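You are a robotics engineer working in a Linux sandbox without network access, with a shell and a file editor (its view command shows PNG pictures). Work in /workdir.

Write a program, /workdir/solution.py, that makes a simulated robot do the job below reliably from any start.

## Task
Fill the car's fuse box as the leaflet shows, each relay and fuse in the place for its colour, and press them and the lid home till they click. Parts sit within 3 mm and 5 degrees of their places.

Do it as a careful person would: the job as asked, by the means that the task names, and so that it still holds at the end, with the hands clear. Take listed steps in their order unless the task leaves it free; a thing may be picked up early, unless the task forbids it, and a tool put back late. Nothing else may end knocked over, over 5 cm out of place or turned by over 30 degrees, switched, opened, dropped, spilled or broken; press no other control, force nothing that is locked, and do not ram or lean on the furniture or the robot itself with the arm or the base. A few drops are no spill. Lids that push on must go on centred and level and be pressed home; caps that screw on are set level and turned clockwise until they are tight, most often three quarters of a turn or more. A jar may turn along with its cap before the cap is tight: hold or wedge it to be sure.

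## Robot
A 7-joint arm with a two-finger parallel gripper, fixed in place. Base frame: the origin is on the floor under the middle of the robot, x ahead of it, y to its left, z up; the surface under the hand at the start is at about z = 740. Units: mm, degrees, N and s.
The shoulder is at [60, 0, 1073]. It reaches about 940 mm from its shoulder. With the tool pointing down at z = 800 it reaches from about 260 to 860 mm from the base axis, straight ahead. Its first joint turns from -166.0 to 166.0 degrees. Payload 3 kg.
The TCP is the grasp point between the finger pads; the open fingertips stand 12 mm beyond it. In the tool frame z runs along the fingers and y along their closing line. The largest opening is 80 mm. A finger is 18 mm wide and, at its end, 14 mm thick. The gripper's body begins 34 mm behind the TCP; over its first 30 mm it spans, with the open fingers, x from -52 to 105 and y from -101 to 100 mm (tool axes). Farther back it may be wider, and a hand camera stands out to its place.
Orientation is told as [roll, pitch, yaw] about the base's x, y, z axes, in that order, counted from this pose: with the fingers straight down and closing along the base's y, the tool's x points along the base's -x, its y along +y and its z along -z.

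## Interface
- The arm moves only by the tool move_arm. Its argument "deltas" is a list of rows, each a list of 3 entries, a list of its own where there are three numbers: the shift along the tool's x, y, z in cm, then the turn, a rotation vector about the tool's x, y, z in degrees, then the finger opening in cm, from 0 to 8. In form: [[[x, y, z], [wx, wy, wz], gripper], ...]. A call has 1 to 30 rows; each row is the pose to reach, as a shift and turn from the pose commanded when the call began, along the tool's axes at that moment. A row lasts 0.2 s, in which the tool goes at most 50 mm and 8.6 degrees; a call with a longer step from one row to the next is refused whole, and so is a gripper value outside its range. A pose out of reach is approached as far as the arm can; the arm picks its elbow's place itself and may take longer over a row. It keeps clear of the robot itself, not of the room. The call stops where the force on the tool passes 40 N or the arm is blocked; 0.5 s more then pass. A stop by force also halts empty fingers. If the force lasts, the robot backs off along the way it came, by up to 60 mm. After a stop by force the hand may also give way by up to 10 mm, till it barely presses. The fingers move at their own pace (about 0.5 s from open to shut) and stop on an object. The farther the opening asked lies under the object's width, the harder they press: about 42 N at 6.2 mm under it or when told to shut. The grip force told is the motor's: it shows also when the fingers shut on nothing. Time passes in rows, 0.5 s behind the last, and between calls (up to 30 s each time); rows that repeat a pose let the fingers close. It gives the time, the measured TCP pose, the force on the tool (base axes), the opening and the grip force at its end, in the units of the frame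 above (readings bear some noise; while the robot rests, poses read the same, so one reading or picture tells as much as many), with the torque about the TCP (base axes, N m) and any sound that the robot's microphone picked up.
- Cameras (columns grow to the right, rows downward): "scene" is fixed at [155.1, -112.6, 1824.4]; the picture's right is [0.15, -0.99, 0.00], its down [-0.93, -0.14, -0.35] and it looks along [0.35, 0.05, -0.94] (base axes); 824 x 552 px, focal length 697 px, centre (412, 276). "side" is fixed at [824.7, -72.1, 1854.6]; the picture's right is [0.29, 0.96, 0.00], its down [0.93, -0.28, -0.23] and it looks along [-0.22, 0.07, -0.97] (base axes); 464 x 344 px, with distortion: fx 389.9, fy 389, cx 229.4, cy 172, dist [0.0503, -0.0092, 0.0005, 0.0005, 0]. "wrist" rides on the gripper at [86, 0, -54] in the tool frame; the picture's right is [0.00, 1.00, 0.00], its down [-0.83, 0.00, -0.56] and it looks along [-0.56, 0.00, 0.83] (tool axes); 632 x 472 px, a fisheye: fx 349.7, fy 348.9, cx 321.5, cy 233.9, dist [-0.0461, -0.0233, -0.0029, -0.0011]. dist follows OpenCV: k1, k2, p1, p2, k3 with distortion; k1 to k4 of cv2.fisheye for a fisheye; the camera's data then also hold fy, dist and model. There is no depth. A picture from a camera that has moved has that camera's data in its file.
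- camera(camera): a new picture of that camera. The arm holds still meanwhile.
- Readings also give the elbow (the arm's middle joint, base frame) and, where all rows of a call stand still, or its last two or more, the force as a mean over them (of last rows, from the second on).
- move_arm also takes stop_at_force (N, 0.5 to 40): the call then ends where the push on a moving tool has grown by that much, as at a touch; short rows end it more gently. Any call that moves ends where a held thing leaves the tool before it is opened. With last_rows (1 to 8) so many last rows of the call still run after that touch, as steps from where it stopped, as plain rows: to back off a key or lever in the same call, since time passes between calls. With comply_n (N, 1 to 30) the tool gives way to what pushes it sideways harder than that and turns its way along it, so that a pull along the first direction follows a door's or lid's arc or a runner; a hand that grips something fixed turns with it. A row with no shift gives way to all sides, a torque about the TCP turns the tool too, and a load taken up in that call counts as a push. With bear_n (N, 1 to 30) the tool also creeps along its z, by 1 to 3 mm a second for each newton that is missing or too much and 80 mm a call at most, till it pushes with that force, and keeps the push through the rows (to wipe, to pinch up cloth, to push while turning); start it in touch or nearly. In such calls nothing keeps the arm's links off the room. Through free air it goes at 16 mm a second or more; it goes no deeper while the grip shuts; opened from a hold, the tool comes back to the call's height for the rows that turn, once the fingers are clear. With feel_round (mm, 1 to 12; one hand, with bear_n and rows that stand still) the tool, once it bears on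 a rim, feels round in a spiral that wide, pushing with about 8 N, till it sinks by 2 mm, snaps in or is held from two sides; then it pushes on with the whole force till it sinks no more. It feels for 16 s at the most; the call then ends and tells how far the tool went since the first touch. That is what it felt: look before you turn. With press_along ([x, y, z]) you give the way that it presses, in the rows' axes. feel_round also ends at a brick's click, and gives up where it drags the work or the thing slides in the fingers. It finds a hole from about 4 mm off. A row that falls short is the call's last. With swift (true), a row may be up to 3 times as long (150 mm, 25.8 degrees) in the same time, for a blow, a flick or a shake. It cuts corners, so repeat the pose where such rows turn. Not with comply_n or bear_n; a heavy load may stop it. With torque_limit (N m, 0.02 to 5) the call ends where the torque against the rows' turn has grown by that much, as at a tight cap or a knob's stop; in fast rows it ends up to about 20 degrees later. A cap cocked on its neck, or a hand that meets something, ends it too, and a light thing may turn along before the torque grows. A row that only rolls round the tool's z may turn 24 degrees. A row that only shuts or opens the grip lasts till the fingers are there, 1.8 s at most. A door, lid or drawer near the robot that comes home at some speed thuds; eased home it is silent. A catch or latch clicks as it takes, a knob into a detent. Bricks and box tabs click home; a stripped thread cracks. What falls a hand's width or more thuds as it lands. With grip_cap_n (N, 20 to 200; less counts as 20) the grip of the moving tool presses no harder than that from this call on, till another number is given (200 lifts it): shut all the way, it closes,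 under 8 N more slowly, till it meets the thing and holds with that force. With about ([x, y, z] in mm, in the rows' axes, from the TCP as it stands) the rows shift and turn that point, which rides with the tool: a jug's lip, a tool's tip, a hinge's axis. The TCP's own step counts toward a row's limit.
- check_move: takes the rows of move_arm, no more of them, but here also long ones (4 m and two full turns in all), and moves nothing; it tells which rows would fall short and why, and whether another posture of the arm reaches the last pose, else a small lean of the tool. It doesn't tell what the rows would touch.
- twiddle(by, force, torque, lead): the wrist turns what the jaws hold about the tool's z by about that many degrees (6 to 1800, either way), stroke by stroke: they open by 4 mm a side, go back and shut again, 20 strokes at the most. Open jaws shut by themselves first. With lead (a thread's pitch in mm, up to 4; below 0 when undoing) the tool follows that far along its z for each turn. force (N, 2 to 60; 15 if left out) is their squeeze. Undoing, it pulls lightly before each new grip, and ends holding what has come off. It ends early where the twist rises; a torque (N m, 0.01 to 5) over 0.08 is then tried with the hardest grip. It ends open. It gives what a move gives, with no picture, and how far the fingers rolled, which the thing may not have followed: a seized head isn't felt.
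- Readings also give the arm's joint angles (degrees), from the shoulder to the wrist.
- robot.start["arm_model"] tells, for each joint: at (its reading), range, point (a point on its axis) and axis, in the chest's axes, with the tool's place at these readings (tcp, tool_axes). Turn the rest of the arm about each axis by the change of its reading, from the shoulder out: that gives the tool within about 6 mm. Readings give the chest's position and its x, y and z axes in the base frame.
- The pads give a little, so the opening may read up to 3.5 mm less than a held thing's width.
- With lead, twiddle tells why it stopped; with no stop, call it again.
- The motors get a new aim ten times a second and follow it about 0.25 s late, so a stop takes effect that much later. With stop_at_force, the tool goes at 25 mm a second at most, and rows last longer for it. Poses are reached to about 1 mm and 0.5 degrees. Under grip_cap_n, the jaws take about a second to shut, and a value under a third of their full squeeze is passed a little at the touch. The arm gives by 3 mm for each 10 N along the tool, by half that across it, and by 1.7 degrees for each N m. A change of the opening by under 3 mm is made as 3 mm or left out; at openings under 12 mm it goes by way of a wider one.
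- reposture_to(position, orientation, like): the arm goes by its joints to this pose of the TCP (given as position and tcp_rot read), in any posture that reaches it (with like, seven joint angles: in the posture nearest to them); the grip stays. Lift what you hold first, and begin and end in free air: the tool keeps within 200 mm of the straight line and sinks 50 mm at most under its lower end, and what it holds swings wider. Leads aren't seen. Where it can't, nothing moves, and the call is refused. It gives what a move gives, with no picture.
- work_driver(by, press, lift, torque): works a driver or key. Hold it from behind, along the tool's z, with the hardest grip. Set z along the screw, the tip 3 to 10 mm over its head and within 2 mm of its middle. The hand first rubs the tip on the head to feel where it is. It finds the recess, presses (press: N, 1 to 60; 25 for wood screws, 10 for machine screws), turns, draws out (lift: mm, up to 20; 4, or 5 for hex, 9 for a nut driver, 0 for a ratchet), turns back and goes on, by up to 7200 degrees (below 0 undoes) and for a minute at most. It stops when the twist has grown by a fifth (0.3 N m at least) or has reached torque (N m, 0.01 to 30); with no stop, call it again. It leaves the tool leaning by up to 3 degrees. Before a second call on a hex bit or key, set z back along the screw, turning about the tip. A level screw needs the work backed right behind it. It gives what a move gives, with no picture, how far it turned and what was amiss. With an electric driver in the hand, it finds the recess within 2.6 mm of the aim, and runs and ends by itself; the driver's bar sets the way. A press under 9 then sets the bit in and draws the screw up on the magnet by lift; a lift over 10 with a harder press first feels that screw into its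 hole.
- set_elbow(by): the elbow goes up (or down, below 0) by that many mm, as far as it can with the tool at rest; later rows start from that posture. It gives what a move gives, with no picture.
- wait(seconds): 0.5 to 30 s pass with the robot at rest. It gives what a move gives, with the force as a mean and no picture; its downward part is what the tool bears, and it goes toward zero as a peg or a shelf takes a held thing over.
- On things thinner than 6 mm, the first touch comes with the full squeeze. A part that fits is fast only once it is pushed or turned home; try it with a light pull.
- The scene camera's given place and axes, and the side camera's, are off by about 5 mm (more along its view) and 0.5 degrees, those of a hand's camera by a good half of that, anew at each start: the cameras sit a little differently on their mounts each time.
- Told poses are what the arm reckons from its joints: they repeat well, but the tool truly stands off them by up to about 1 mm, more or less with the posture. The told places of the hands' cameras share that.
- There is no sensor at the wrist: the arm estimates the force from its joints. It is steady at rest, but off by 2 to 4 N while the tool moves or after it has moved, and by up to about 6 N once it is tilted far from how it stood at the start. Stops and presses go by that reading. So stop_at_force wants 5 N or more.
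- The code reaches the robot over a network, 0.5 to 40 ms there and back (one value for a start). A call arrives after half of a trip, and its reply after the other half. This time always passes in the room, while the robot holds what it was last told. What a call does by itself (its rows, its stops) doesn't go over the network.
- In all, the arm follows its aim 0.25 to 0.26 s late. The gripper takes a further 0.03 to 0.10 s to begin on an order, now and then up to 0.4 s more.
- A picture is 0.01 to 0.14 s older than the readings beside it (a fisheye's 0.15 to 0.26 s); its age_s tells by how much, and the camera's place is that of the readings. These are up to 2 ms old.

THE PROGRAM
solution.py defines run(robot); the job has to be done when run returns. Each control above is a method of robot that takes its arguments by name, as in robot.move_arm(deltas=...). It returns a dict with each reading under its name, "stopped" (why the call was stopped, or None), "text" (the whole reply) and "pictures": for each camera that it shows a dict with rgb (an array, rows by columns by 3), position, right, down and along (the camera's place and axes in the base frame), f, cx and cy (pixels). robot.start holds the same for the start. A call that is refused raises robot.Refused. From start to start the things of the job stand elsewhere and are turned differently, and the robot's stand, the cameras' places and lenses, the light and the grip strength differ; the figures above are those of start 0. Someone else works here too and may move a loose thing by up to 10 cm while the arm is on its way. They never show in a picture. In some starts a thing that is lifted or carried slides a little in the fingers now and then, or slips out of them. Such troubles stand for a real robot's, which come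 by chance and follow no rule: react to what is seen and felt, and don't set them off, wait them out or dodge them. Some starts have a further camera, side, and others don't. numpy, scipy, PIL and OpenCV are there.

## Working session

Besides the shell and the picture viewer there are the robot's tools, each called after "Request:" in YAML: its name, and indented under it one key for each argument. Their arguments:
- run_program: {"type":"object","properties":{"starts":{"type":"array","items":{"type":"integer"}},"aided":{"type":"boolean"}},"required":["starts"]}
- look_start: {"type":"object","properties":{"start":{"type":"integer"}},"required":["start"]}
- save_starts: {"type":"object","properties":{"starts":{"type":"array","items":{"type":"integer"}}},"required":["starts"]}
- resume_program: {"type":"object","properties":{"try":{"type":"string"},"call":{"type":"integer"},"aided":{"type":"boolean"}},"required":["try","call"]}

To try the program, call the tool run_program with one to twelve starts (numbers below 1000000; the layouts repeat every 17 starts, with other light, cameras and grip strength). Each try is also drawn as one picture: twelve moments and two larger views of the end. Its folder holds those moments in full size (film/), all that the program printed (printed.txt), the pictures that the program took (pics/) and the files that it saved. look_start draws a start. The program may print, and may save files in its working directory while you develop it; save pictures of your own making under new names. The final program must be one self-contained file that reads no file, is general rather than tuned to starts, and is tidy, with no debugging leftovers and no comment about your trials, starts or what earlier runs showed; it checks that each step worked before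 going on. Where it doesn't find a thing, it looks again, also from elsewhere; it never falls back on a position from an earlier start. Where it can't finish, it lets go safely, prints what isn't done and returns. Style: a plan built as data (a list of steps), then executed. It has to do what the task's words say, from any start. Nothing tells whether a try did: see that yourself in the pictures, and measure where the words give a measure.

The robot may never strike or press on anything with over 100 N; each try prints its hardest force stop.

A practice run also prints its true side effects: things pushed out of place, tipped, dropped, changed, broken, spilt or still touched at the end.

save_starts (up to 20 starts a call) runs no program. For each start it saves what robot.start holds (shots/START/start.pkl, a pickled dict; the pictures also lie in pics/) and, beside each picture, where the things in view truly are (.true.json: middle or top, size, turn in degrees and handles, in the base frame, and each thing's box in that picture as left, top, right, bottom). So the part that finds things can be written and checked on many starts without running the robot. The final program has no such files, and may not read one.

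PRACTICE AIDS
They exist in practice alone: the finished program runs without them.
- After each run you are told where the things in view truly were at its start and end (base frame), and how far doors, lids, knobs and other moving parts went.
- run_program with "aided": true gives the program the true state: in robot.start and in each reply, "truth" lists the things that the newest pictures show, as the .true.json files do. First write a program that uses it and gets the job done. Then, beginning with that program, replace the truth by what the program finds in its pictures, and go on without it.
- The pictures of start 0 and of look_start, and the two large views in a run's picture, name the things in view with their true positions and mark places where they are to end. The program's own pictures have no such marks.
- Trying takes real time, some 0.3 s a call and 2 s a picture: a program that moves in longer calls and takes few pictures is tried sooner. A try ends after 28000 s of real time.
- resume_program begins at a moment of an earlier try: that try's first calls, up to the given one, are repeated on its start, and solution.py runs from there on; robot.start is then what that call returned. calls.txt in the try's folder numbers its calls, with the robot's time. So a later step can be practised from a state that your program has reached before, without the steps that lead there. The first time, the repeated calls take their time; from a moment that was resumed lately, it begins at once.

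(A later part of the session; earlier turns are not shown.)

View /workdir/v/end0.png

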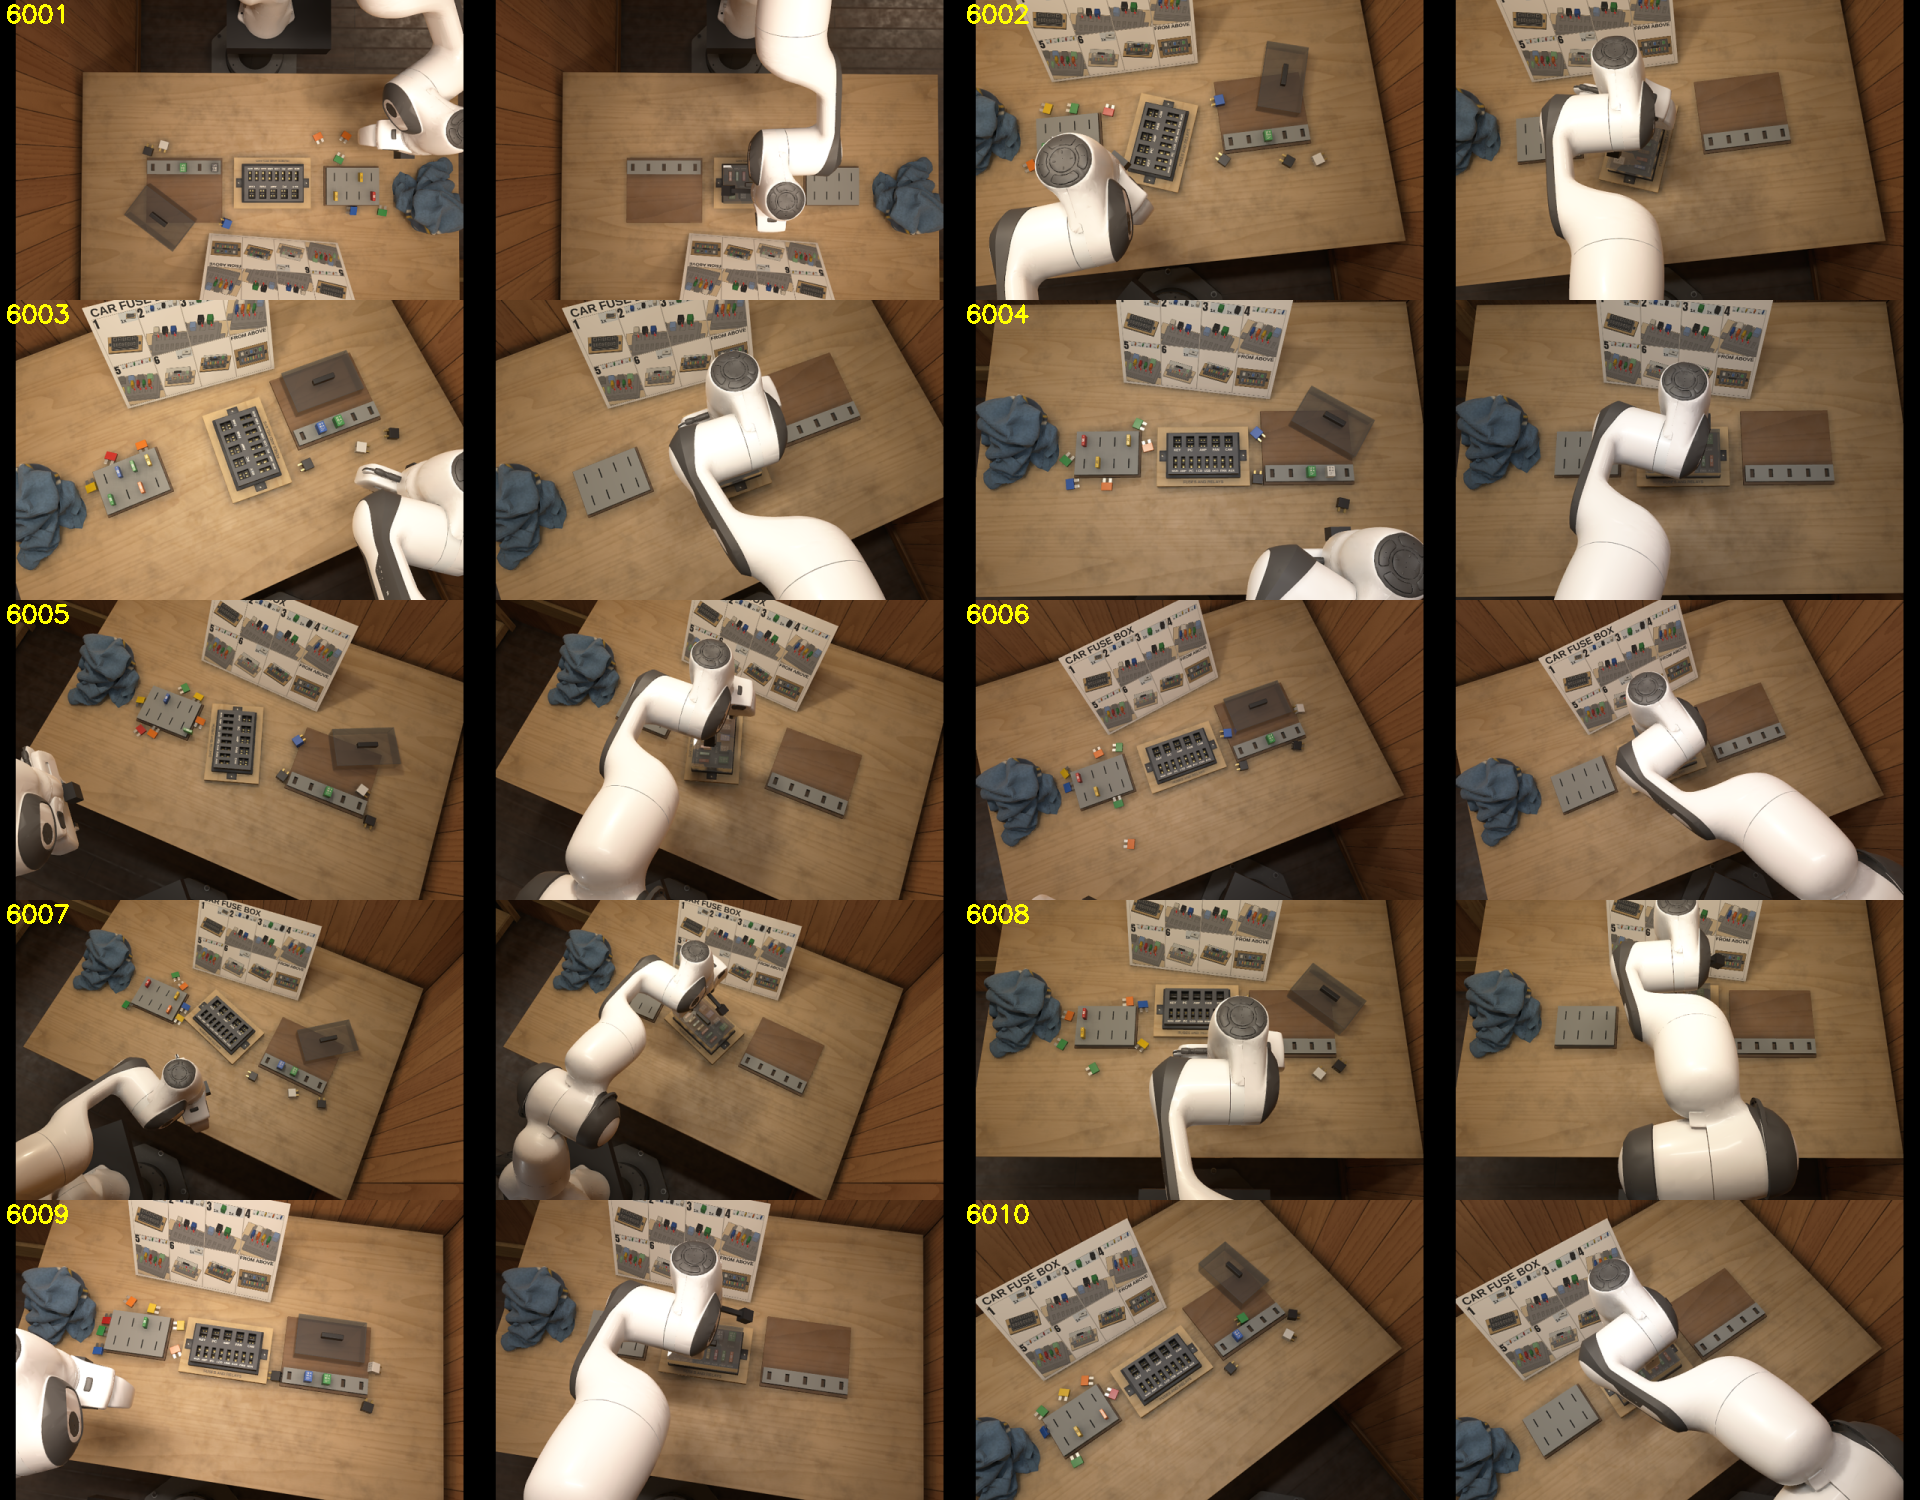

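View /workdir/v/end1.png

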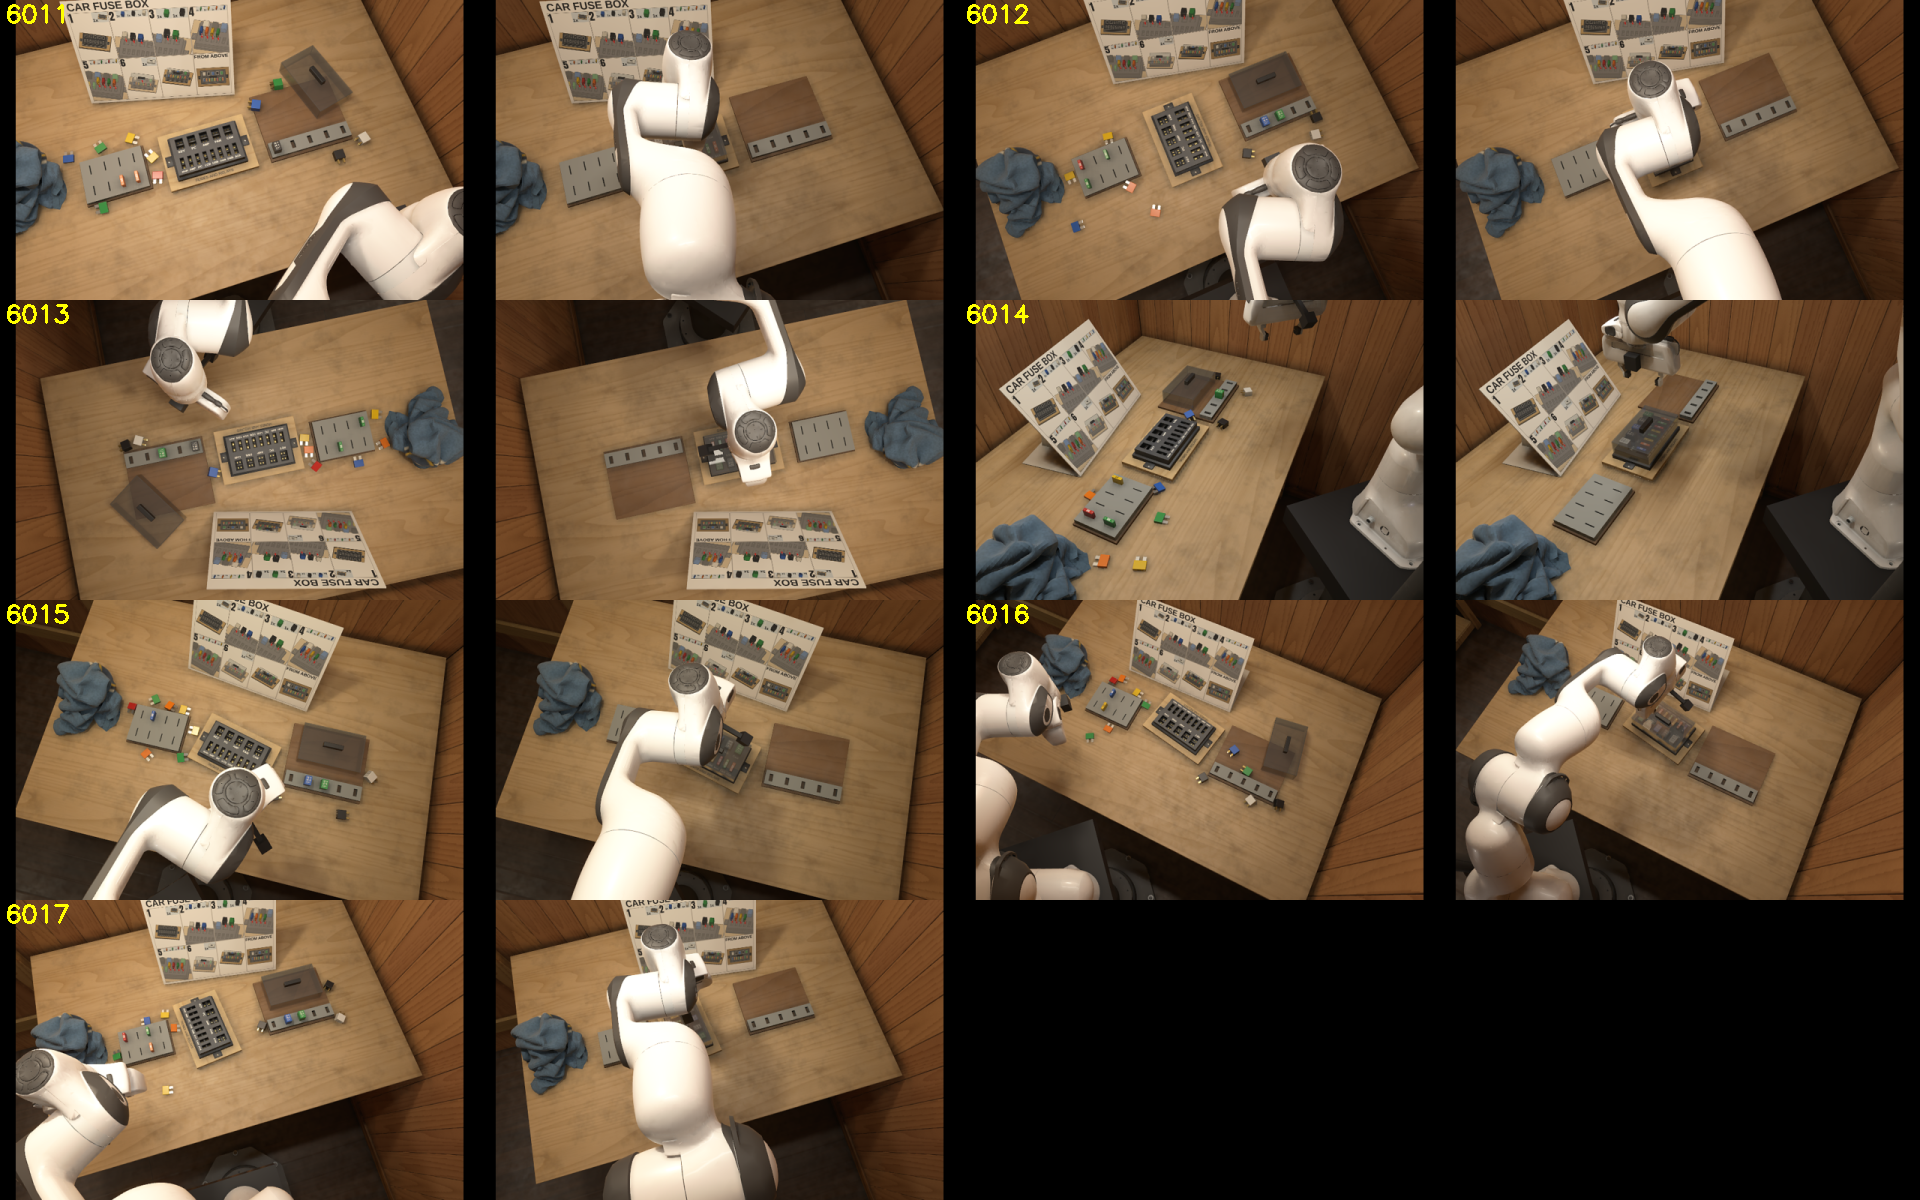

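```bash
cd /workdir; for r in runs/06[78]_start*; do cmp -s solution.py $r/solution.py || echo "differs: $r"; done; mkdir -p /tmp/iso && cp solution.py /tmp/iso/ && cd /tmp/iso && python3 -c "import solution; print('imports alone,', len(solution.PLAN), 'steps')"
```

```text
imports alone, 16 steps
```

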